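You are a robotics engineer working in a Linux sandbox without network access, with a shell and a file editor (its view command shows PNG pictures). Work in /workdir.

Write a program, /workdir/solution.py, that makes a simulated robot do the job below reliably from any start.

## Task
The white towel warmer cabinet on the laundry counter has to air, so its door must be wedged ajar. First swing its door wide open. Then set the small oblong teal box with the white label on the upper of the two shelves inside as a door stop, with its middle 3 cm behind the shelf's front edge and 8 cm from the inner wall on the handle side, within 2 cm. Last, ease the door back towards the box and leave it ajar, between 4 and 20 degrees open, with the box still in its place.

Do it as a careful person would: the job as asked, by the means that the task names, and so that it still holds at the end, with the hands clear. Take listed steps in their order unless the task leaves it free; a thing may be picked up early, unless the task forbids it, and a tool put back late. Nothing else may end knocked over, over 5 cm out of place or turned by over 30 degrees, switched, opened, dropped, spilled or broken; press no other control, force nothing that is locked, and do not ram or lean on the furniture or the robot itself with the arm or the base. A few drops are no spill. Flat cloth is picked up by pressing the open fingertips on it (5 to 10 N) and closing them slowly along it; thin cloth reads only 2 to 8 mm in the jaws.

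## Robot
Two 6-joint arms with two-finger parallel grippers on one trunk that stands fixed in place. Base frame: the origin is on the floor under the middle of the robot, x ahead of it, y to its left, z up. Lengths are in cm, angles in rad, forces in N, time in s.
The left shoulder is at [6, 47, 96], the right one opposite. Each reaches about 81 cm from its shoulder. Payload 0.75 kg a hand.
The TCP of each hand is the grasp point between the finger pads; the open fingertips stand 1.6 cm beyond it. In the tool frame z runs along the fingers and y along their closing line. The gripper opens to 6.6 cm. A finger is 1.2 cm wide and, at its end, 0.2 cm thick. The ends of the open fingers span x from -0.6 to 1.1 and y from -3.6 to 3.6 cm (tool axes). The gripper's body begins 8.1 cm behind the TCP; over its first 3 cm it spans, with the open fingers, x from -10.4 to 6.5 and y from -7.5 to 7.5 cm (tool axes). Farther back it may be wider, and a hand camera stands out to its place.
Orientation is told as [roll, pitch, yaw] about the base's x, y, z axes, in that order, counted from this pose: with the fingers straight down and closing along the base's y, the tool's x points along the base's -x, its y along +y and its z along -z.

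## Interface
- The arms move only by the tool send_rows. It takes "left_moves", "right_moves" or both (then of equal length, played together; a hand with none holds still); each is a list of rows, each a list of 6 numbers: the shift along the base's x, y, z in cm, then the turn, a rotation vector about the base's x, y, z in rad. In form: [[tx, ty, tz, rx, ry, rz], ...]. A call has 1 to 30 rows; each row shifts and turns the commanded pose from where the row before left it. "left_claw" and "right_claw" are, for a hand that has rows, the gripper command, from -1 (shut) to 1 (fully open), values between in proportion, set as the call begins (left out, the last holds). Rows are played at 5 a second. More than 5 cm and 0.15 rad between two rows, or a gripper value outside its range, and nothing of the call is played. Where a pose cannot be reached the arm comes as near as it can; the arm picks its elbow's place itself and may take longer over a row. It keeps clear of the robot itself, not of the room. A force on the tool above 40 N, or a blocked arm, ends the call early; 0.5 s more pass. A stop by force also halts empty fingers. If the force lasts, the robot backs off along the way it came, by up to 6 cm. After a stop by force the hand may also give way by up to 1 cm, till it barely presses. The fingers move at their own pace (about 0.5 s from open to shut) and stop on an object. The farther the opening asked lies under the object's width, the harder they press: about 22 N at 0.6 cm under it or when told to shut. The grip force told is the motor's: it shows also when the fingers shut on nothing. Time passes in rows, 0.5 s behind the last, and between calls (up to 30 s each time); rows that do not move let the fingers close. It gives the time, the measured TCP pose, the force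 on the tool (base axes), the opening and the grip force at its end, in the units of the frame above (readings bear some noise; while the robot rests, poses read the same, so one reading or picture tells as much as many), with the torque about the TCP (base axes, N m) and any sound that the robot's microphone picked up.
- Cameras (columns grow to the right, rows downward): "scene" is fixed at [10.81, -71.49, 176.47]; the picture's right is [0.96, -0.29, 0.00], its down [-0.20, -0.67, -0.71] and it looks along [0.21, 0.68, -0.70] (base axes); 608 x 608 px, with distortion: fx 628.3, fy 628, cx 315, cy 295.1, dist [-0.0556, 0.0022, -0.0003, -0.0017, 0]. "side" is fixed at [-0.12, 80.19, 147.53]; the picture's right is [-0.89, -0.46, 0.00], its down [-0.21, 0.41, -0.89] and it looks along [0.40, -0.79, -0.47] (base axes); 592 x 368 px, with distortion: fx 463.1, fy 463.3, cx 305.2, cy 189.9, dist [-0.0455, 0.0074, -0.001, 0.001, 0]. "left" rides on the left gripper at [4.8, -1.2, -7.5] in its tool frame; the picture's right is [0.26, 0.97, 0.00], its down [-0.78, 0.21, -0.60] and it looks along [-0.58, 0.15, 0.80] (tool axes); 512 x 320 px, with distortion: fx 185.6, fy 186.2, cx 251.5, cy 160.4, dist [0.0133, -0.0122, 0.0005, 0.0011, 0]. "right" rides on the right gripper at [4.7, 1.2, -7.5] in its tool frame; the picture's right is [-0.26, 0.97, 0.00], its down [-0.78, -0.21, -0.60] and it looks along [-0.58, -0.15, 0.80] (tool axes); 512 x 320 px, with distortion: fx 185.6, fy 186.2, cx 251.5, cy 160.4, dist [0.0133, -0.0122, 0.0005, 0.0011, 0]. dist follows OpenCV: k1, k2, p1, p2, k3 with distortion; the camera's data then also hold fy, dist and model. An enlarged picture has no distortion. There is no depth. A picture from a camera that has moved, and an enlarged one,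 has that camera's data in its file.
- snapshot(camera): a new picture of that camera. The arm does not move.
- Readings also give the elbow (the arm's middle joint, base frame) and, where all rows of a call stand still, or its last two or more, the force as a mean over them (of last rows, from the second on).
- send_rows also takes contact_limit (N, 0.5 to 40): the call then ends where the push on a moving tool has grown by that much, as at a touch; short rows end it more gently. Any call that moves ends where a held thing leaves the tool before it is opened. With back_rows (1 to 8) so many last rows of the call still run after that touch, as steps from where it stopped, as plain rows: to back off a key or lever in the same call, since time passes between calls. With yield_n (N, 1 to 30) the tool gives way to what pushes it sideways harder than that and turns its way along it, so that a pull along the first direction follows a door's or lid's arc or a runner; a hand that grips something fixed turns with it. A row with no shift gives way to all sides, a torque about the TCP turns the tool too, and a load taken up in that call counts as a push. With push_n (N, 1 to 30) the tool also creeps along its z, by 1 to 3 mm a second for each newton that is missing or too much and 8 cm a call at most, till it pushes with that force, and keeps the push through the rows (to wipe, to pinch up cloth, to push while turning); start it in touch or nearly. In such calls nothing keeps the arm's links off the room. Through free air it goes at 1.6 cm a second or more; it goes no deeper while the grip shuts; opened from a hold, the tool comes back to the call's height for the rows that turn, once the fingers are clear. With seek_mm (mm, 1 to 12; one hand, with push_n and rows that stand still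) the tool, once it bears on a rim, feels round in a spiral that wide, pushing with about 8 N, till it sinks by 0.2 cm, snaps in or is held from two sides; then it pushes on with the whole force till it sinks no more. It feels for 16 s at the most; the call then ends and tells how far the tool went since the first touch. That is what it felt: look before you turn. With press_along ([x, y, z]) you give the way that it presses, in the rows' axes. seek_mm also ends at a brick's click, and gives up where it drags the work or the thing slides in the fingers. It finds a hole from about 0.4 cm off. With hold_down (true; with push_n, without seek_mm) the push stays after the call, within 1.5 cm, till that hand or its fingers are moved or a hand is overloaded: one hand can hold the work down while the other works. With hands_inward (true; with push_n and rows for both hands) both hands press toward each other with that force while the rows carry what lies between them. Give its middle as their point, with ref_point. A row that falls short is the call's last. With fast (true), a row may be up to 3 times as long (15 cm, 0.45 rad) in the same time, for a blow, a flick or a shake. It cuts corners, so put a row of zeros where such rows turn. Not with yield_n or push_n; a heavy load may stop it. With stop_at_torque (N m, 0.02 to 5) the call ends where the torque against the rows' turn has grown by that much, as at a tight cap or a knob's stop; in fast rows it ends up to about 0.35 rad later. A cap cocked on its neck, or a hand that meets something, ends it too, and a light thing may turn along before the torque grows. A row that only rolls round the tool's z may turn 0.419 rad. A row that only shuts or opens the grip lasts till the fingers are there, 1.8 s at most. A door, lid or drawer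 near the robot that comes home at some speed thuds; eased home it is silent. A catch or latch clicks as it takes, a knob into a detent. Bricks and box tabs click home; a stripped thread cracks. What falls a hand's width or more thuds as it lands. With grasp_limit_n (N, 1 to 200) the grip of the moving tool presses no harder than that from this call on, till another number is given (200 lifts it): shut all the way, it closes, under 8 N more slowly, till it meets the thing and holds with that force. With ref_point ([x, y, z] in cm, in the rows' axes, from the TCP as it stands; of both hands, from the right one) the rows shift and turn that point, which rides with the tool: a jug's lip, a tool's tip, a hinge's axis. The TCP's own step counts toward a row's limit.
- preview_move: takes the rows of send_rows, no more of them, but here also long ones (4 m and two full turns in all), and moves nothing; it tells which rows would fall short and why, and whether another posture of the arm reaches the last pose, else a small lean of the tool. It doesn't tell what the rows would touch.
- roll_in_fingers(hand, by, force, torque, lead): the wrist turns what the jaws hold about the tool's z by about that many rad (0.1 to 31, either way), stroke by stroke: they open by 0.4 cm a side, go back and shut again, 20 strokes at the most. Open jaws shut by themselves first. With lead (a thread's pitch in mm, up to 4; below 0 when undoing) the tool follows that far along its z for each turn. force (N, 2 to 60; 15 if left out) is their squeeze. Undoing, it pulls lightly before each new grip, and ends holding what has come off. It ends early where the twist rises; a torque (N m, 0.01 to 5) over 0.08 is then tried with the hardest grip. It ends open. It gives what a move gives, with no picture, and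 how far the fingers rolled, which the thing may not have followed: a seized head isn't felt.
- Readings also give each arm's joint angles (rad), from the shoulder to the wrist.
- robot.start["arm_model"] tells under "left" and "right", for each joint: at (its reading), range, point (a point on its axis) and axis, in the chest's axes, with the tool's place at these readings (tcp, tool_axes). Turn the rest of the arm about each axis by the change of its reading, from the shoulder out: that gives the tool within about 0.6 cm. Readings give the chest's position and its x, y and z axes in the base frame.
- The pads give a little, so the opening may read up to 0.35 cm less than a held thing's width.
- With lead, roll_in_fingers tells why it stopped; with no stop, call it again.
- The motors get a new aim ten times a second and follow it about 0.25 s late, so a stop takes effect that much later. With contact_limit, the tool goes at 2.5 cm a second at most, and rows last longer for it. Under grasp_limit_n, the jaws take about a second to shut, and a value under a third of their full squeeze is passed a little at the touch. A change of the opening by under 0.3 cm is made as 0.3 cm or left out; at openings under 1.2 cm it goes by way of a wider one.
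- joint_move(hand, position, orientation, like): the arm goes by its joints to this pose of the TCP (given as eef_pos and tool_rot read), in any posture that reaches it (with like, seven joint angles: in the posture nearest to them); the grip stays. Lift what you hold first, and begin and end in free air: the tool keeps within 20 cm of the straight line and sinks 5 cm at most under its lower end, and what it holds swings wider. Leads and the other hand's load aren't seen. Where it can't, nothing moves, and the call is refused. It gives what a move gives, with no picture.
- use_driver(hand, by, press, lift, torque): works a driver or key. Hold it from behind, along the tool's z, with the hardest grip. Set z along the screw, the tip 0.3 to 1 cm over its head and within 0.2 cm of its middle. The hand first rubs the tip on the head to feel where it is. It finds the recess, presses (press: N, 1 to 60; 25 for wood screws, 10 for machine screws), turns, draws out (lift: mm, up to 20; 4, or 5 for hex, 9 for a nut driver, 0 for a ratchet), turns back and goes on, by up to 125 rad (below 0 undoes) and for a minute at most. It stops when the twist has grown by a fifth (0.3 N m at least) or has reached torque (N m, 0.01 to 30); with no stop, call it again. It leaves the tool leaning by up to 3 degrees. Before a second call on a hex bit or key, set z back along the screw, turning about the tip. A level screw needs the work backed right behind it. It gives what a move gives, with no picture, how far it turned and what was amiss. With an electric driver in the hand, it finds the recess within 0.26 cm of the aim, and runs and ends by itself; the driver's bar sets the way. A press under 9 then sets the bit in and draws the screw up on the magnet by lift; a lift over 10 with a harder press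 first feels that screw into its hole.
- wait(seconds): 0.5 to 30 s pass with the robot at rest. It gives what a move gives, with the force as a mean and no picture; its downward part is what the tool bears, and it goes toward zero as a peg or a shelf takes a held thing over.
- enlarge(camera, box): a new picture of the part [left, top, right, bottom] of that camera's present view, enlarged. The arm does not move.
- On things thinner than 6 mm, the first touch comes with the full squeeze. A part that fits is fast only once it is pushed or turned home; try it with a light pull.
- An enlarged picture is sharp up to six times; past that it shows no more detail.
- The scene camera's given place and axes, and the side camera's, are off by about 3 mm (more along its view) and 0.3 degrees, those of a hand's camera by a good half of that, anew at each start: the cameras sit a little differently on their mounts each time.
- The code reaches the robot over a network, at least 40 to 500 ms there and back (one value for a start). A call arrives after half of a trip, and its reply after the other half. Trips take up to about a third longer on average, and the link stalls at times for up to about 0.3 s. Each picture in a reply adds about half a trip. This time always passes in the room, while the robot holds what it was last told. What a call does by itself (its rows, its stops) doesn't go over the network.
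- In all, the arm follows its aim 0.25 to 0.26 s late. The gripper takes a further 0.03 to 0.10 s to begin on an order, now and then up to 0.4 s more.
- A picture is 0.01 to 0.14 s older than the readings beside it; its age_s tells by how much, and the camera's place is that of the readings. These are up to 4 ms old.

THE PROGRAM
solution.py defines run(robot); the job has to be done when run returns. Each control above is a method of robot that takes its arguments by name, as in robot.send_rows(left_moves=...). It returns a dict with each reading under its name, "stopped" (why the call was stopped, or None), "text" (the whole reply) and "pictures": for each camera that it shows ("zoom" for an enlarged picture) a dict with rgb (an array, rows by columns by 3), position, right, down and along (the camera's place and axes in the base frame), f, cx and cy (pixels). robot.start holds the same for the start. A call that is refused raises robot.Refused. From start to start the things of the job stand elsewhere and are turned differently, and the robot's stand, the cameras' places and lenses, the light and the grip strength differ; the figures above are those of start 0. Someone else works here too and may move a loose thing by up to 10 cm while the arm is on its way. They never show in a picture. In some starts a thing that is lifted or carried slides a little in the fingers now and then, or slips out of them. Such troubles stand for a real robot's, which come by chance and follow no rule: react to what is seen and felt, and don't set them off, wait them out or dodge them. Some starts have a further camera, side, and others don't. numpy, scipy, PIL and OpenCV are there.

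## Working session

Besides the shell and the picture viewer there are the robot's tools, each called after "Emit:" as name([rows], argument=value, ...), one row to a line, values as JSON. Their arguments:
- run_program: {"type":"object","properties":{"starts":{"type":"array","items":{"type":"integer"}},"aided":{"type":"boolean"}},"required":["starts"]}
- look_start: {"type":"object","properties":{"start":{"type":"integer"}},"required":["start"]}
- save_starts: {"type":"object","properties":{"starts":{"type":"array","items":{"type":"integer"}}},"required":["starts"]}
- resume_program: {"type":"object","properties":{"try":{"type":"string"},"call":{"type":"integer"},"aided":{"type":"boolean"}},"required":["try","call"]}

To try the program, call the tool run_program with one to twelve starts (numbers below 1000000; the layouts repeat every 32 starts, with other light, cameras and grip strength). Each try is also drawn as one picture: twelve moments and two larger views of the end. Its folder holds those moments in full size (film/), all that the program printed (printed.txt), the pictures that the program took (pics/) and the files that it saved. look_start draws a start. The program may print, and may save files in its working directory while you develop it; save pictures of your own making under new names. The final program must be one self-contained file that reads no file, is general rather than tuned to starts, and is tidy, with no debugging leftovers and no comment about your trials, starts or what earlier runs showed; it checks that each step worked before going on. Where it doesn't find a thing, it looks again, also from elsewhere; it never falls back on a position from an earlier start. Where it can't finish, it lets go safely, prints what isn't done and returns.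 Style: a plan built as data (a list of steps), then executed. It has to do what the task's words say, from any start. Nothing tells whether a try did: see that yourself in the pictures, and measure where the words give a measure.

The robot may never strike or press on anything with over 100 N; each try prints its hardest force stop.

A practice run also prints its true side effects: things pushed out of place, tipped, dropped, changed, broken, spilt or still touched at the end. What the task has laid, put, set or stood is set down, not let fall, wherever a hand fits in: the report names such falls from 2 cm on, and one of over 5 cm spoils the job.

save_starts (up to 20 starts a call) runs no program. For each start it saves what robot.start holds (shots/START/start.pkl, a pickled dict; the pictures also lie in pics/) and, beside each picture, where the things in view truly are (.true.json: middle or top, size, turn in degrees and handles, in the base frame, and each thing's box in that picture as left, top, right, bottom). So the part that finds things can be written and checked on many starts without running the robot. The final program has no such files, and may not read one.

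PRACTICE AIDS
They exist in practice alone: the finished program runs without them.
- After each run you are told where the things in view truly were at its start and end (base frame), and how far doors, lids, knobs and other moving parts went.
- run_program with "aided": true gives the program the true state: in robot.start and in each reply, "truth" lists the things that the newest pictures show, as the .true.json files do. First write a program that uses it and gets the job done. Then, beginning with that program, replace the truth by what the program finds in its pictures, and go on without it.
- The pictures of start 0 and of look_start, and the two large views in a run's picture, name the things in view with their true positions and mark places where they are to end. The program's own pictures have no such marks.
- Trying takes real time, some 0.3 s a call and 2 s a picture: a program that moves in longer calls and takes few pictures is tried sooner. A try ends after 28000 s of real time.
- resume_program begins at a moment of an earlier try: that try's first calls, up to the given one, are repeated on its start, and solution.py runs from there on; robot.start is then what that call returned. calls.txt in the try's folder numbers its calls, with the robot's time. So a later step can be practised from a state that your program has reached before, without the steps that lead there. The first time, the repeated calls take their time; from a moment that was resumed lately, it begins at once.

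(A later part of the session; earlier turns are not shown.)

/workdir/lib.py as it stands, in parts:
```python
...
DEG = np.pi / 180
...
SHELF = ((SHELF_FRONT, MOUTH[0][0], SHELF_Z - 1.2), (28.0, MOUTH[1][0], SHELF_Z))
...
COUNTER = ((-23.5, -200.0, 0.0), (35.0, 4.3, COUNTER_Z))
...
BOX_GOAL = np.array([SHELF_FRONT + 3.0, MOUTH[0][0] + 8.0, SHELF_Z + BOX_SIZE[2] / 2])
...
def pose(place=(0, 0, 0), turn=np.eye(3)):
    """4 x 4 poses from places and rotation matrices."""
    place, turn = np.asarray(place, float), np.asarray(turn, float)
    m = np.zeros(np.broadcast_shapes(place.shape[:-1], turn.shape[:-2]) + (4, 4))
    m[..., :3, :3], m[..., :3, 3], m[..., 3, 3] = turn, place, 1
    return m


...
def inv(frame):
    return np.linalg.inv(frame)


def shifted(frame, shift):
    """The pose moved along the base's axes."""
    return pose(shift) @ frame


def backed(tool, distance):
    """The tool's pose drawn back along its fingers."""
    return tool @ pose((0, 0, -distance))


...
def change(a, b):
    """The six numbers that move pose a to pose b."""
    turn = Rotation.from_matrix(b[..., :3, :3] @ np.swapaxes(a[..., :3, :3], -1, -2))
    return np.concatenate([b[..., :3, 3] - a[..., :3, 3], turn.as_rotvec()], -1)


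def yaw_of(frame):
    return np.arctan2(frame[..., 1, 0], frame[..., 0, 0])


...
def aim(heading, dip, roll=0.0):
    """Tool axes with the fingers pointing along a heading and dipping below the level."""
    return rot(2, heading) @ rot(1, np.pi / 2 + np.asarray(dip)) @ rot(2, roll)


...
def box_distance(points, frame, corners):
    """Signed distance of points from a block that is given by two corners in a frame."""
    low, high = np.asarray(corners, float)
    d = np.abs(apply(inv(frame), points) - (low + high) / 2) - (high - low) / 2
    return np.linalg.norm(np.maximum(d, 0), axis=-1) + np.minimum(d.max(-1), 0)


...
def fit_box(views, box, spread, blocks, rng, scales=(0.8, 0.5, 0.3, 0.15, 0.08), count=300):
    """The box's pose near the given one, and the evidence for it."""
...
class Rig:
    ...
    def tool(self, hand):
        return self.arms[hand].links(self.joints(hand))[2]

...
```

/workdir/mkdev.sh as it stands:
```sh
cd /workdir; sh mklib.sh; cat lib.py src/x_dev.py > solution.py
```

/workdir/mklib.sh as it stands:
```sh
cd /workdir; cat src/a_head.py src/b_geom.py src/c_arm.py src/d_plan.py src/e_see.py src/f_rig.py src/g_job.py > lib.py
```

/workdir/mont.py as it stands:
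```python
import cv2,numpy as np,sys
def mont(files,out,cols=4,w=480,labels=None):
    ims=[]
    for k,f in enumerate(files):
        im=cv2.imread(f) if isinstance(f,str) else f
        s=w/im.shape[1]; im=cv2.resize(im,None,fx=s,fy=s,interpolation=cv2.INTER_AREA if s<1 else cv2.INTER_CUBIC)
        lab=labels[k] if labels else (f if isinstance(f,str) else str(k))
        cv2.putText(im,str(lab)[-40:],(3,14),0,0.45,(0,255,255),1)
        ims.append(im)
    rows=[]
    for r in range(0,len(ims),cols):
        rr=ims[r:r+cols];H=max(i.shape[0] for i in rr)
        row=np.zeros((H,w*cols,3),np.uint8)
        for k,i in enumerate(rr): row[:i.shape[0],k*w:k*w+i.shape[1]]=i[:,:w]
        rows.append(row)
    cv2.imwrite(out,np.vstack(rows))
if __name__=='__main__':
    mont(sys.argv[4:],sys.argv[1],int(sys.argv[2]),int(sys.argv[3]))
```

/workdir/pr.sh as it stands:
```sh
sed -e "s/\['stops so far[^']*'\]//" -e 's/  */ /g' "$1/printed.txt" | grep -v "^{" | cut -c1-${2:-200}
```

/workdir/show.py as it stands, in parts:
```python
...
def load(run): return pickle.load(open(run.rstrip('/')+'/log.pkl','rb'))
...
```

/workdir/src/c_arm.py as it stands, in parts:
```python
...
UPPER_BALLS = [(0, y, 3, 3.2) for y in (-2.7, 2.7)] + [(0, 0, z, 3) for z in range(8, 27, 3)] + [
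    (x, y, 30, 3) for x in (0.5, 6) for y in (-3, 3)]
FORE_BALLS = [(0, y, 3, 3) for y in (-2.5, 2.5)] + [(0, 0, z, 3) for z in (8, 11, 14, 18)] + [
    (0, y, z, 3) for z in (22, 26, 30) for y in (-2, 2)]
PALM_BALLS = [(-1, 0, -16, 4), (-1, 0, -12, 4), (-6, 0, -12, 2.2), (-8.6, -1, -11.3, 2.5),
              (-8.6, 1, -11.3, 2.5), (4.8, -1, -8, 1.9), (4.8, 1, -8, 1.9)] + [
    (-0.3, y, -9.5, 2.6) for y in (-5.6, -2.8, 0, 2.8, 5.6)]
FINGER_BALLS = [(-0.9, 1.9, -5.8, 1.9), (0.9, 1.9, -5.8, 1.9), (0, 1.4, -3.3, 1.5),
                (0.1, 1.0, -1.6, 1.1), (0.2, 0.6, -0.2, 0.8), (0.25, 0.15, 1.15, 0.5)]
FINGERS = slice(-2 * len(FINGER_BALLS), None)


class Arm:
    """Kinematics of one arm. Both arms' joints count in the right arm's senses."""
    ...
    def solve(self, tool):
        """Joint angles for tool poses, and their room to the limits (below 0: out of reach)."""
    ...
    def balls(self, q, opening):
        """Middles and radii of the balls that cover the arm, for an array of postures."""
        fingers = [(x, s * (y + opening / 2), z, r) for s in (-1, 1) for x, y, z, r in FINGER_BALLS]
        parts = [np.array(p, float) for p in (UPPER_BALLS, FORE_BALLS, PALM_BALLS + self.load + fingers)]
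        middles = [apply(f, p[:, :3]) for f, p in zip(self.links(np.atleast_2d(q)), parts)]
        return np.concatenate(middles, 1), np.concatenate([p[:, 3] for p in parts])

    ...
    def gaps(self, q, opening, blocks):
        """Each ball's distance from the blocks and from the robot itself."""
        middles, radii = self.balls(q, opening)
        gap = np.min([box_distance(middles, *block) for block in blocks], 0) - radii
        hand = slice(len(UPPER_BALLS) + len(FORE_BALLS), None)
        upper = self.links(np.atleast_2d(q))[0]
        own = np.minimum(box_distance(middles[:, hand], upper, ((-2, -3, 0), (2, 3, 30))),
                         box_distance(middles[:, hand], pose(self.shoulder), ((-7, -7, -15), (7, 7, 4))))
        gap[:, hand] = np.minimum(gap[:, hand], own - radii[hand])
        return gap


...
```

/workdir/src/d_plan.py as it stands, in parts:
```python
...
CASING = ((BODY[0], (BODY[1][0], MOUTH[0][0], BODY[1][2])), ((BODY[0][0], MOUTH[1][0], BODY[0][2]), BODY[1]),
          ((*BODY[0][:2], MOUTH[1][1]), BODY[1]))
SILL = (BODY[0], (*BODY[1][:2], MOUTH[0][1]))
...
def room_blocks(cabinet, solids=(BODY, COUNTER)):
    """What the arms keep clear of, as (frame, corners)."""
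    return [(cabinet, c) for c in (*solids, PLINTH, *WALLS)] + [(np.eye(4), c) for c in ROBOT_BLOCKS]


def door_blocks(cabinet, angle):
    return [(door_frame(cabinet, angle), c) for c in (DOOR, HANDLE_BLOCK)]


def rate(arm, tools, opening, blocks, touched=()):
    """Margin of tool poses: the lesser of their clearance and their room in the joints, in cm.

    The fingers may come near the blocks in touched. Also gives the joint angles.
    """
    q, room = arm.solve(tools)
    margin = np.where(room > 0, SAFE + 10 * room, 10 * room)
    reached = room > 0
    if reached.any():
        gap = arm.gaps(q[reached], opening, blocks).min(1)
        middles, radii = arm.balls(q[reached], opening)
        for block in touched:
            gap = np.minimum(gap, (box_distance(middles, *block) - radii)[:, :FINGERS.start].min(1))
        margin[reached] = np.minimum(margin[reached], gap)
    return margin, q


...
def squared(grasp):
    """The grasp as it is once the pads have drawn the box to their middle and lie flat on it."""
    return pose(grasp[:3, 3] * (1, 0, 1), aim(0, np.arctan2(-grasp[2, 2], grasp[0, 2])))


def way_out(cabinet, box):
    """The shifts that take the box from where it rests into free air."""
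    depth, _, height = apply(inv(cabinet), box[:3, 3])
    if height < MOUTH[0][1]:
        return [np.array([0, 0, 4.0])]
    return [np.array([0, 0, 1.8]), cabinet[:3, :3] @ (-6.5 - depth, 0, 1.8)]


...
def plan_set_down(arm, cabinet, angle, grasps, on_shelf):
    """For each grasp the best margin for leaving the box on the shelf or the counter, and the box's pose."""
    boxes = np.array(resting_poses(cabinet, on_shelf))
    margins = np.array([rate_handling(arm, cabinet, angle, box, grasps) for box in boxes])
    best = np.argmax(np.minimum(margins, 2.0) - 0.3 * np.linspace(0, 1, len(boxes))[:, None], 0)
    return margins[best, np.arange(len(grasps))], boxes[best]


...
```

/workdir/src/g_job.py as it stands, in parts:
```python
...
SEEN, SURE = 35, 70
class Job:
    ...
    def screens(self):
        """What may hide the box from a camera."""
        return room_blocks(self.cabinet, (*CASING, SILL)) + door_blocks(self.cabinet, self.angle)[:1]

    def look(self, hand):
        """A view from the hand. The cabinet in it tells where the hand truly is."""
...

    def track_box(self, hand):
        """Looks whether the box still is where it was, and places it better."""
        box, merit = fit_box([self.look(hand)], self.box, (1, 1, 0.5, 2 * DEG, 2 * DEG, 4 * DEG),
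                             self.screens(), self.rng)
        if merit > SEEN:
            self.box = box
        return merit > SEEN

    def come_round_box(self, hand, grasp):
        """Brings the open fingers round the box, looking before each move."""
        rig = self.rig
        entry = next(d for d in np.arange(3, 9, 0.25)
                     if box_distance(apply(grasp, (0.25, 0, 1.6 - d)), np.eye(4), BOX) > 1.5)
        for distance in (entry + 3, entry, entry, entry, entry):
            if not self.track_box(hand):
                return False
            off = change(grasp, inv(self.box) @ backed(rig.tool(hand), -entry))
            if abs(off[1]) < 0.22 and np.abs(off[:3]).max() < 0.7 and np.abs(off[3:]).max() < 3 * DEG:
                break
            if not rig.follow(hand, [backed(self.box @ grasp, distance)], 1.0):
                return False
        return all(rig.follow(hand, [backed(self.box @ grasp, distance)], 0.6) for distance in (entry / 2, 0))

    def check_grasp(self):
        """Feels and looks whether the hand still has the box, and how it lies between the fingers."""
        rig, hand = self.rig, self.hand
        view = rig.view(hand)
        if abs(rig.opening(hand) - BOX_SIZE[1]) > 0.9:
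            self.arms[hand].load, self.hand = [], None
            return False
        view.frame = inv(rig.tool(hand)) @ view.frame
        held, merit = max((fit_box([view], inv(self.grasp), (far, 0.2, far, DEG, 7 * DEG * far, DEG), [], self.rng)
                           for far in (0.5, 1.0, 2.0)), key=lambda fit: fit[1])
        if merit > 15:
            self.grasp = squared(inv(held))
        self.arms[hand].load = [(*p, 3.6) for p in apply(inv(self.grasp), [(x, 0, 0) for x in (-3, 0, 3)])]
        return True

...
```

```bash
cd /workdir && sh pr.sh runs/008_start0 220 | sed -n 32,80p
```

```text
done: look at the shelf
 door #33 96.0 lead 56 expected 96.0 true 96.8
 search box #33 (array([43.97, -0.7 , 83.63]), 0, -1) merit 238 ([44.0, -0.8, 83.7], -90.0, 0)
done: find the box
 plan pick 2.5 left [-3. 0. 0.6] dip 30
 #34 t76 l 11 [30.1 1.3 90.2] F [-2 17 3] w 6.59 0.0 [ 1.4 0.6 1.5 -1.1 1.2 2. ] 
 look #35 [0.14 0.34 0.31] [0.1 1.1 0.7] merit 113
 box #35 [44.46 -0.8 83.66] yaw -0.6 pitch -0.6 merit 85 ([44.0, -0.8, 83.7], -90.0, 0)
 #36 t79 l 5 [34.1 1. 87.6] F [-4 14 4] w 6.59 0.0 [ 1.3 0.7 1.5 -1.1 1.1 2. ] 
 look #37 [0.07 0.33 0.36] [-0. 0.7 0.4] merit 103
 box #37 [44.37 -0.57 83.61] yaw -0.3 pitch -0.4 merit 77 ([44.0, -0.8, 83.7], -90.0, 0)
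 #38 t82 l 4 [36.9 1. 85.9] F [-6 14 5] w 6.59 0.0 [ 1.3 0.7 1.4 -1.2 1.1 2. ] 
 look #39 [-0.08 0.09 0.55] [-0.1 1.1 0.3] merit 96
 box #39 [44.22 -0.71 83.74] yaw -3.1 pitch 0.3 merit 62 ([44.0, -0.8, 83.7], -90.0, 0)
 #40 t85 l 5 [39.6 1. 84.7] F [-2 2 5] w 6.59 0.1 [ 1.2 0.8 1.4 -1.2 1. 2. ] 
 #41 t87 l 6 [42.1 1.3 83. ] F [-7 14 6] w 6.59 0.0 [ 1.2 0.8 1.4 -1.2 0.9 2. ] 
 #42 t90 l 6 [42.3 1.1 82.9] F [-5 12 4] w 5.6 13.5 [ 1.2 0.8 1.4 -1.2 0.9 2. ] 
 held #43 [-2.86 0.07 0.4 ] dip 29.4 -> [44.14 -0.71 83.76] yaw -3.0 pitch 1.0 merit 25 ([44.0, -0.9, 83.8], -90.0, 0)
 held #43 [-2.86 0.06 0.48] dip 26.2 -> [44.1 -0.7 83.52] yaw -3.0 pitch 4.3 merit 25 ([44.0, -0.9, 83.8], -90.0, 0)
 held #43 [-2.86 0.08 0.5 ] dip 25.3 -> [44.09 -0.72 83.46] yaw -3.0 pitch 5.2 merit 25 ([44.0, -0.9, 83.8], -90.0, 0)
 #44 t92 l 4 [42.1 1.2 84.6] F [ 7 -12 -9] w 5.6 13.3 [ 1.2 0.8 1.4 -1.2 1. 1.9] 
 held #45 [-2.9 0.09 0.46] dip 28.5 -> [43.94 -0.66 85.27] yaw -3.4 pitch 2.8 merit 26 ([43.9, -0.7, 85.4], -90.0, 2)
 held #45 [-2.91 0.11 0.49] dip 26.9 -> [43.93 -0.67 85.15] yaw -3.2 pitch 4.4 merit 26 ([43.9, -0.7, 85.4], -90.0, 2)
 held #45 [-2.91 0.12 0.52] dip 25.8 -> [43.92 -0.67 85.06] yaw -3.0 pitch 5.6 merit 26 ([43.9, -0.7, 85.4], -90.0, 2)
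done: pick up the box
 #46 t96 l 30 [42.4 0.8 82.9] F [ 2 0 -1] w 5.58 13.2 [ 1.2 0.8 1.4 -1.3 0.9 2. ] ["stopped in row 13 (left hand): the force on the tool changed by as much as was asked; the commanded pose now lies on the row's line, as 
 #47 t98 l 6 [42.2 1. 82.5] F [ 0 -2 -2] w 6.58 0.0 [ 1.2 0.8 1.4 -1.2 0.9 2. ] 
 #48 t101 l 12 [34.6 1.4 86.4] F [ 6 -17 -8] w 6.58 0.1 [ 1.3 0.7 1.5 -1.2 1.1 2. ] 
did not work: set the box on the upper shelf
 door #50 96.0 lead 67 expected 96.0 true 96.8
 search box #50 (array([44.05, -1.13, 83.6 ]), -2, -1) merit 232 ([44.1, -1.2, 83.7], -92.0, 0)
done: find the box
 plan pick 2.5 left [-3. 0. 0.6] dip 30
 #51 t106 l 3 [29.9 0.8 89.9] F [ 2 -10 -6] w 6.58 0.1 [ 1.4 0.6 1.5 -1.1 1.2 2. ] 
 look #52 [-0.08 0.09 0.23] [-0.1 0.3 0.2] merit 108
 box #52 [44.46 -1.02 83.66] yaw -3.2 pitch -0.1 merit 81 ([44.1, -1.2, 83.7], -92.0, 0)
 #53 t109 l 6 [34. 1. 89.5] F [ 0 -2 5] w 6.58 0.0 [ 1.3 0.6 1.5 -1.2 1.1 2. ] 
 look #54 [-0.11 0.05 0.32] [-0.2 0.4 0.1] merit 103
 box #54 [44.4 -0.92 83.6 ] yaw -2.9 pitch -0.1 merit 87 ([44.1, -1.2, 83.7], -92.0, 0)
 #55 t112 l 5 [36.9 1.3 85.6] F [-6 13 4] w 6.58 0.1 [ 1.3 0.7 1.5 -1.2 1. 2. ] 
 look #56 [-0.02 0.05 0.24] [-0.4 0.5 0.2] merit 84
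 box #56 [44.31 -1.2 83.86] yaw -6.0 pitch -0.6 merit 62 ([44.1, -1.2, 83.7], -92.0, 0)
 #57 t115 l 2 [37. 1.5 84.6] F [ 4 -17 -7] w 6.58 0.1 [ 1.3 0.7 1.5 -1.3 1. 2.1] 
 look #58 [0.12 0.01 0.23] [0.2 1.1 0.4] merit 71
 box #58 [44.53 -1.14 83.79] yaw -5.1 pitch -0.3 merit 43 ([44.1, -1.2, 83.7], -92.0, 0)
 #59 t118 l 2 [37.1 1.4 85.5] F [ 1 1 -8] w 6.58 0.1 [ 1.3 0.7 1.5 -1.2 1. 2.1] 
 look #60 [-0.15 -0.04 0.25] [-0.2 0.2 0.2] merit 76
 box #60 [44.07 -1.17 83.89] yaw -5.3 pitch -0.2 merit 42 ([44.1, -1.2, 83.7], -92.0, 0)
 #61 t120 l 1 [37. 1.3 86.3] F [ 1 1 -9] w 6.58 0.0 [ 1.3 0.7 1.5 -1.2 1. 2.1] 
```

```bash
cd /workdir && cat > t10.py <<'E'
from vis import *
np.set_printoptions(suppress=True,linewidth=200,precision=1)
for st,piv,hand in ((0,(59.9,44.8),'left'),(8,(64.9,44.8),'left'),(26,(59.9,19.8),'right'),(1,(64.9,14.8),'right')):
    s=dev.load(st)[0];arm=Arm(hand,s);cab=pose((*piv,0))
    print(st)
    for x in (-4,-3,-2):
      for z in (0.5,):
        dips=np.arange(15,56,5)
        G=pose((x,0,z),aim(0,dips*DEG))
        m,b=plan_set_down(arm,cab,96*DEG,G,True);print(x,z,m,(yaw_of(b)/DEG))
    box=cab@pose(BOX_GOAL);G=pose((-2.9,0,.5),aim(0,25*DEG));t=box@G
    blocks = room_blocks(cab, CASING) + door_blocks(cab, 96*DEG)
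    floors = [(cab, c) for c in (COUNTER, SILL, SHELF)]
    for stg in [backed(t, 9), t] + [shifted(t, sh) for sh in way_out(cab, box)]:
        q,room=arm.solve(stg[None]);mid,rad=arm.balls(q,6.6)
        d=np.array([box_distance(mid,*b)[0]-rad for b in blocks+floors]);d[len(blocks):,FINGERS]=99
        k=np.unravel_index(d.argmin(),d.shape);print('  q',q[0].round(2),'room %.2f'%room[0],'gap %.1f'%d.min(),k,arm.gaps(q,6.6,blocks).min().round(1))
E
python t10.py
```

```text
0
-4 0.5 [ 3.1  3.1  3.1  3.   2.9  2.1  1.5  0.8 -2.2] [  0.   0.   0.   0.   0.   0.   0. -10.   0.]
-3 0.5 [ 2.7  2.6  2.6  2.5  2.1  1.4  1.  -0.  -2.2] [  0.   0.   0.   0.   0.   0.   0. -10.   0.]
-2 0.5 [ 2.2  2.1  2.1  2.   1.3  0.9 -0.2 -2.2 -2.2] [  0.   0.   0.   0.   0.   0. -10.   0.   0.]
  q [-0.8  0.4  1.4  1.1  0.8 -1.4] room 0.60 gap 5.5 (np.int64(11), np.int64(6)) 5.5
  q [-0.7  0.6  1.1  1.1  0.7 -1.3] room 0.52 gap 2.5 (np.int64(0), np.int64(39)) 2.5
  q [-0.7  0.6  1.1  1.   0.7 -1.2] room 0.54 gap 2.5 (np.int64(0), np.int64(39)) 2.5
  q [-0.9  0.3  1.6  1.2  0.8 -1.6] room 0.64 gap 6.3 (np.int64(11), np.int64(1)) 6.3
8
-4 0.5 [ 3.1  3.1  3.1  3.   2.3  1.8 -2.2 -2.2 -2.2] [  0.   0.   0.   0. -10. -10.   0.   0.   0.]
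-3 0.5 [ 2.7  2.6  2.6  2.5  1.5 -2.2 -2.2 -2.2 -2.2] [  0.   0.   0.   0. -10.   0.   0.   0.   0.]
-2 0.5 [ 2.2  2.1  2.1  1.3  0.8 -2.2 -2.2 -2.2 -2.2] [  0.   0.   0. -10. -10.   0.   0.   0.   0.]
  q [-0.7  0.5  1.2  1.1  0.8 -1.3] room 0.57 gap 7.5 (np.int64(0), np.int64(42)) 7.5
  q [-0.6  0.8  0.8  0.9  0.8 -1.1] room 0.35 gap 2.5 (np.int64(0), np.int64(39)) 2.5
  q [-0.6  0.8  0.7  0.9  0.8 -1. ] room 0.30 gap 2.5 (np.int64(0), np.int64(39)) 2.5
  q [-0.8  0.4  1.4  1.2  0.8 -1.5] room 0.58 gap 9.2 (np.int64(11), np.int64(12)) 9.2
26
-4 0.5 [ 3.1  3.1  3.1  3.   2.9  2.1  1.3 -2.2 -2.2] [ 0.  0.  0.  0.  0.  0. 10.  0.  0.]
-3 0.5 [ 2.7  2.6  2.6  2.5  2.1  1.4  0.5 -2.2 -2.2] [ 0.  0.  0.  0.  0.  0. 10.  0.  0.]
-2 0.5 [ 2.2  2.1  2.1  2.   1.3  0.3 -2.2 -2.2 -2.2] [ 0.  0.  0.  0.  0. 10.  0.  0.  0.]
  q [ 0.8  0.4  1.3 -1.1  0.9  1.4] room 0.66 gap 7.5 (np.int64(0), np.int64(42)) 7.5
  q [ 0.7  0.7  1.  -1.   0.8  1.2] room 0.46 gap 2.5 (np.int64(0), np.int64(39)) 2.5
  q [ 0.7  0.7  0.9 -1.   0.8  1.2] room 0.46 gap 2.5 (np.int64(0), np.int64(39)) 2.5
  q [ 0.9  0.3  1.5 -1.2  0.9  1.6] room 0.69 gap 11.6 (np.int64(9), np.int64(0)) 11.6
1
-4 0.5 [ 3.1  3.1  3.1  3.   2.9  1.5 -0.6 -2.2 -2.2] [ 0.  0.  0.  0.  0. 10. 10.  0.  0.]
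-3 0.5 [ 2.7  2.6  2.6  2.5  2.1  0.9 -2.2 -2.2 -2.2] [ 0.  0.  0.  0.  0. 10.  0.  0.  0.]
-2 0.5 [ 2.2  2.1  2.1  2.   0.5 -2.2 -2.2 -2.2 -2.2] [ 0.  0.  0.  0. 10.  0.  0.  0.  0.]
  q [ 0.7  0.4  1.3 -1.1  0.7  1.3] room 0.53 gap 7.5 (np.int64(0), np.int64(42)) 7.5
  q [ 0.6  0.7  0.9 -0.9  0.7  1.1] room 0.42 gap 2.5 (np.int64(0), np.int64(39)) 2.5
  q [ 0.6  0.7  0.8 -0.9  0.7  1. ] room 0.42 gap 2.5 (np.int64(0), np.int64(39)) 2.5
  q [ 0.8  0.3  1.5 -1.2  0.7  1.5] room 0.54 gap 11.7 (np.int64(9), np.int64(0)) 11.7
```

```bash
cd /workdir && python - <<'E'
p='src/c_arm.py';s=open(p).read()
s=s.replace('''FINGERS = slice(-2 * len(FINGER_BALLS), None)
''','''HAND_FROM = len(UPPER_BALLS) + len(FORE_BALLS)
FINGERS_FROM = HAND_FROM + len(PALM_BALLS)
''')
s=s.replace("PALM_BALLS + self.load + fingers","PALM_BALLS + fingers + self.load")
s=s.replace("hand = slice(len(UPPER_BALLS) + len(FORE_BALLS), None)","hand = slice(HAND_FROM, None)")
open(p,'w').write(s)
p='src/d_plan.py';s=open(p).read()
s=s.replace(":FINGERS.start]",":FINGERS_FROM]")
s=s.replace("The fingers may come near the blocks in touched.","The fingers and their load may touch the blocks in touched.")
open(p,'w').write(s)
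p='src/g_job.py';s=open(p).read()
old=s[s.index("    def track_box(self, hand):"):s.index("    def come_round_box")]
new='''    def track_box(self, hand, doubt):
        """Looks whether the box still is where it was, and places it better."""
        spread = (1, 1, 0.5, doubt * DEG, doubt * DEG, 2 * doubt * DEG)
        box, merit = fit_box([self.look(hand)], self.box, spread, self.screens(), self.rng)
        if merit > SEEN:
            self.box = box
        return merit > SEEN

'''
s=s.replace(old,new)
s=s.replace('''        for distance in (entry + 3, entry, entry, entry, entry):
            if not self.track_box(hand):
                return False
            off = change(grasp, inv(self.box) @ backed(rig.tool(hand), -entry))
            if abs(off[1]) < 0.22 and np.abs(off[:3]).max() < 0.7 and np.abs(off[3:]).max() < 3 * DEG:
                break
''','''        for distance, doubt in ((entry + 3, 2), (entry, 1), (entry, 0.4), (entry, 0.4), (entry, 0.4)):
            if not self.track_box(hand, doubt):
                return False
            off = change(grasp, inv(self.box) @ backed(rig.tool(hand), -entry))
            if (np.abs(off) < (1.2, 0.25, 1.2, 4 * DEG, 4 * DEG, 4 * DEG)).all():
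                break
''')
old=s[s.index("        held, merit = max((fit_box([view], inv(self.grasp)"):s.index("        self.arms[hand].load = [(*p")]
new='''        fits = [fit_box([view], inv(self.grasp), (far, 0.2, far, DEG, tilt * DEG, DEG), [], self.rng)
                for far, tilt in ((0.4, 1), (1, 6), (2, 14))]
        held, merit = max(fits, key=lambda fit: fit[1] + 3 * (fit is fits[0]))
        if merit > 15:
            self.grasp = squared(inv(held))
'''
s=s.replace(old,new)
open(p,'w').write(s)
E
sh mkdev.sh
```

```text
(no output)
```

Emit:
run_program(starts=[0,26], aided=true)

```text
start 0: the program ran to its end; ended at 163 s after 79 calls; force stops 0; side effects: none; picture: runs/009_start0/film.png
truly, at the start (base frame, cm): towel warmer door middle [61.3, 23.9, 100.9], turned to 0.0 degrees (shut 0.0, open 110.0); slide box middle [44.0, -0.8, 83.7], turned -90.0 degrees
truly, at the end (base frame, cm): towel warmer door middle [57.2, 24.0, 100.9], turned to 11.3 degrees (shut 0.0, open 110.0); slide box middle [66.7, 13.6, 103.5], turned -96.0 degrees; top towel warmer shelf top [75.8, 24.0, 100.8], turned -90.0 degrees
truly, parts that move: towel warmer door turns from 0 (shut) to 110 (open) degrees: 0 at the start, 0 to 97.4 on the way, 11.3 at the end; towel warmer switch turns from -7 (shut) to 7 (open) degrees: -7 at the start, -7 to -7 on the way, -7 at the end; cleaning top drawer slides from 0 (shut) to 360 (open) mm: 0 at the start, 0 to 0 on the way, 0 at the end
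 merit 19 ([66.2, 14.0, 105.3], -89.0, 15)
  held #54 [-3.26 -0.03  0.98] dip 14.0 -> [ 66.82  14.18 103.86] yaw 0.1 pitch 1.3 merit 19 ([66.2, 14.0, 105.3], -89.0, 15)
  held #54 [-3.27 -0.05  0.97] dip 14.5 -> [ 66.84  14.2  103.91] yaw 0.2 pitch 0.7 merit 19 ([66.2, 14.0, 105.3], -89.0, 15)
   #55 t105 l 1 [ 64.5  16.1 103.9] F [ 18 -15  -3] w 5.57 13.7 [ 0.7  0.6  1.2 -1.4  0.7  1.7] 
   #56 t106 l 1 [ 64.5  16.1 103.8] F [ 14 -11  -2] w 5.57 13.1 [ 0.7  0.6  1.3 -1.4  0.7  1.7] 
   #57 t107 l 1 [ 64.5  16.2 103.8] F [-3  2 -2] w 5.57 12.8 [ 0.7  0.6  1.3 -1.4  0.7  1.7] 
   #58 t109 l 6 [ 64.5  16.2 103.8] F [-5  4 -2] w 6.56 0.0 [ 0.7  0.6  1.3 -1.4  0.7  1.7] 
   #59 t112 l 12 [ 56.2  16.  105.6] F [ 14 -12  -1] w 6.56 0.1 [ 0.8  0.4  1.6 -1.5  0.8  1.8] 
done: set the box on the upper shelf
   #60 t114 l 6 [ 44.2  14.9 108.7] F [ 2  0 -8] w 6.56 0.0 [ 0.9  0.1  1.5 -0.8  1.1  1.3] 
  look #61 [0.19 0.07 0.14] [ 0.  -0.3 -0.2] merit 115
  box #61 [ 66.71  13.85 103.27] yaw -7.1 pitch 0.9 merit 73 ([66.7, 13.6, 103.5], -96.0, 0)
done: check the box's place
  door #63 96.5 lead 53 expected 96.5 true 97.4
  plan push 2.3 left [ 39.  111.5   0.6] [ 0. 55.  0.] 11
   #64 t121 l 6 [ 44.1  14.9 109. ] F [ 0  1 -8] w 0.0 17.1 [ 0.9  0.1  1.5 -0.8  1.1  1.3] 
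   #65 t129 l 30 [ 13.7  65.4 129.6] F [ 2 -1  5] w 0.0 17.2 [-1.4 -0.5  1.3  0.2  1.9 -0.9] 
   #66 t132 l 14 [ 23.5  56.1 114.5] F [0 1 4] w 0.0 17.2 [-1.1 -0.5  1.9  0.7  1.9 -1.7] 
   #67 t139 l 30 [ 23.6  30.  111.3] F [-5  6 -6] w 0.0 17.2 [ 0.5 -0.8  2.1  0.3  1.2 -0.4] 
   #68 t146 l 30 [ 41.4  10.4 110.4] F [-10  10  -7] w 0.0 16.9 [ 0.9  0.2  1.3 -0.1  1.1  0.4] 
   #69 t149 l 10 [ 49.9   7.1 110. ] F [-17  17 -11] w 0.0 17.1 [ 0.8  0.5  0.8 -0.2  1.3  0.5] 
  door #71 13.0 lead 113 expected 14.0 true 13.2
   #72 t152 l 4 [ 51.2   7.  110.9] F [-20  18 -13] w 0.0 16.5 [ 0.8  0.6  0.6 -0.2  1.4  0.5] 
   #73 t153 l 5 [ 47.4   8.6 109.4] F [ 17 -17   8] w 0.0 17.8 [ 0.8  0.4  1.  -0.2  1.2  0.5] 
  door #75 11.0 lead 113 expected 11.0 true 11.3
done: ease the door back until it is ajar
   #76 t159 l 16 [ 30.5  21.1 144.3] F [ 0 -2 -9] w 0.0 17.9 [ 0.8 -0.2  0.9  0.1  1.2 -0. ] 
   #77 t162 l 6 [ 30.4  21.2 144.5] F [ 1 -4 -1] w 6.59 0.1 [ 0.7 -0.2  0.9  0.1  1.2 -0. ] 
  door #79 11.0 lead 127 expected 11.0 true 11.3
done: clear the hands
END {'left': (array([-1.6, -0.3,  0.5,  5.1, -0.3, -0.1]), array([-0.4, -0.1,  0.2])), 'right': (array([0., 0., 0., 0., 0., 0.]), array([0., 0., 0.]))} cpu 21

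start 26: the program ran to its end; ended at 270 s after 172 calls; force stops 0; side effects: slide box was let fall 5 cm into its place; picture: runs/009_start26/film.png
truly, at the start (base frame, cm): towel warmer door middle [61.3, -1.1, 100.9], turned to 0.0 degrees (shut 0.0, open 110.0); slide box middle [43.2, -25.0, 83.7], turned -90.0 degrees; towel warmer switch middle [61.4, -16.0, 84.4], turned to -7.0 degrees (shut -7.0, open 7.0)
truly, at the end (base frame, cm): towel warmer door middle [39.0, 20.5, 100.9], turned to 95.7 degrees (shut 0.0, open 110.0); slide box middle [46.0, -24.5, 83.7], turned -91.0 degrees; top towel warmer shelf top [75.8, -1.0, 100.8], turned -90.0 degrees; towel warmer switch middle [61.4, -16.0, 84.4], turned to -7.0 degrees (shut -7.0, open 7.0); cleaning top drawer middle [55.4, -14.5, 66.4], slid to 0.0 (shut 0.0, open 36.0); wrapped soap middle [58.7, -47.0, 82.4], turned -180.0 degrees
truly, parts that move: towel warmer door turns from 0 (shut) to 110 (open) degrees: 0 at the start, 0 to 95.7 on the way, 95.7 at the end; towel warmer switch turns from -7 (shut) to 7 (open) degrees: -7 at the start, -7 to -7 on the way, -7 at the end; cleaning top drawer slides from 0 (shut) to 360 (open) mm: 0 at the start, 0 to 0 on the way, 0 at the end
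22 ([46.0, -24.4, 83.8], -91.0, 0)
  held #160 [-2.61  0.12  0.45] dip 35.9 -> [ 45.21 -25.12  83.96] yaw -0.2 pitch -0.8 merit 22 ([46.0, -24.4, 83.8], -91.0, 0)
  held #160 [-2.54  0.11  0.38] dip 38.1 -> [ 45.16 -25.12  84.12] yaw -0.6 pitch -2.9 merit 22 ([46.0, -24.4, 83.8], -91.0, 0)
   #161 t257 r 4 [ 43.4 -26.6  86.3] F [ -1  -1 -11] w 5.57 14.6 [ 0.8  0.3  2.3 -1.7  0.7  2.3] 
  held #162 [-2.63  0.09  0.52] dip 35.1 -> [ 44.9  -25.4   86.21] yaw -0.4 pitch 1.5 merit 22 ([45.7, -24.7, 86.1], -91.0, 2)
  held #162 [-2.56  0.08  0.45] dip 37.3 -> [ 44.85 -25.39  86.38] yaw -0.5 pitch -0.7 merit 23 ([45.7, -24.7, 86.1], -91.0, 2)
  held #162 [-2.52  0.07  0.4 ] dip 38.7 -> [ 44.82 -25.39  86.48] yaw -0.4 pitch -2.0 merit 23 ([45.7, -24.7, 86.1], -91.0, 2)
done: pick up the box
   #163 t259 r 1 [ 43.7 -26.1  87.6] F [  0   2 -11] w 5.57 15.0 [ 0.8  0.2  2.3 -1.7  0.7  2.3] 
  held #164 [-2.58  0.02  0.52] dip 35.2 -> [ 45.16 -24.87  87.59] yaw -0.1 pitch -0.0 merit 23 ([46.0, -24.3, 87.6], -91.0, 1)
  held #164 [-2.54  0.03  0.47] dip 36.7 -> [ 45.12 -24.87  87.7 ] yaw -0.1 pitch -1.5 merit 23 ([46.0, -24.3, 87.6], -91.0, 1)
  held #164 [-2.51  0.03  0.44] dip 37.7 -> [ 45.1  -24.88  87.77] yaw -0.2 pitch -2.4 merit 23 ([46.0, -24.3, 87.6], -91.0, 1)
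   #165 t261 r 3 [ 44.3 -25.9  86.7] F [2 0 4] w 5.57 14.9 [ 0.8  0.3  2.3 -1.8  0.7  2.5] 
  held #166 [-2.62  0.11  0.56] dip 35.2 -> [ 45.8  -24.66  86.68] yaw -0.0 pitch -1.5 merit 26 ([46.5, -24.0, 86.6], -91.0, 3)
  held #166 [-2.63  0.11  0.56] dip 35.0 -> [ 45.8  -24.65  86.67] yaw 0.0 pitch -1.3 merit 26 ([46.5, -24.0, 86.6], -91.0, 3)
  held #166 [-2.63  0.13  0.56] dip 35.3 -> [ 45.81 -24.68  86.69] yaw 0.0 pitch -1.6 merit 26 ([46.5, -24.0, 86.6], -91.0, 3)
   #167 t263 r 3 [ 43.8 -26.5  84.6] F [2 0 5] w 5.57 14.6 [ 0.8  0.3  2.3 -1.8  0.7  2.5] 
   #168 t264 r 2 [ 43.8 -26.5  84. ] F [-5 -3  8] w 5.57 14.9 [ 0.8  0.4  2.3 -1.9  0.7  2.5] 
   #169 t266 r 6 [ 43.8 -26.5  83.7] F [-3 -4  5] w 6.56 0.2 [ 0.8  0.4  2.3 -1.9  0.7  2.5] 
   #170 t269 r 12 [ 36.3 -26.1  87.9] F [  7   8 -10] w 6.56 0.1 [ 1.   0.1  2.4 -1.5  0.8  2.3] 
did not work: set the box on the upper shelf
  door #172 96.0 lead 62 expected 95.5 true 95.7
NOT DONE: set the box on the upper shelf; check the box's place; ease the door back until it is ajar; clear the hands
END {'left': (array([0., 0., 0., 0., 0., 0.]), array([0., 0., 0.])), 'right': (array([ 1.2, -0.4,  0.4, -3.6, -0.9,  1.7]), array([-0.8, -0.2,  0.2]))} cpu 50
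```

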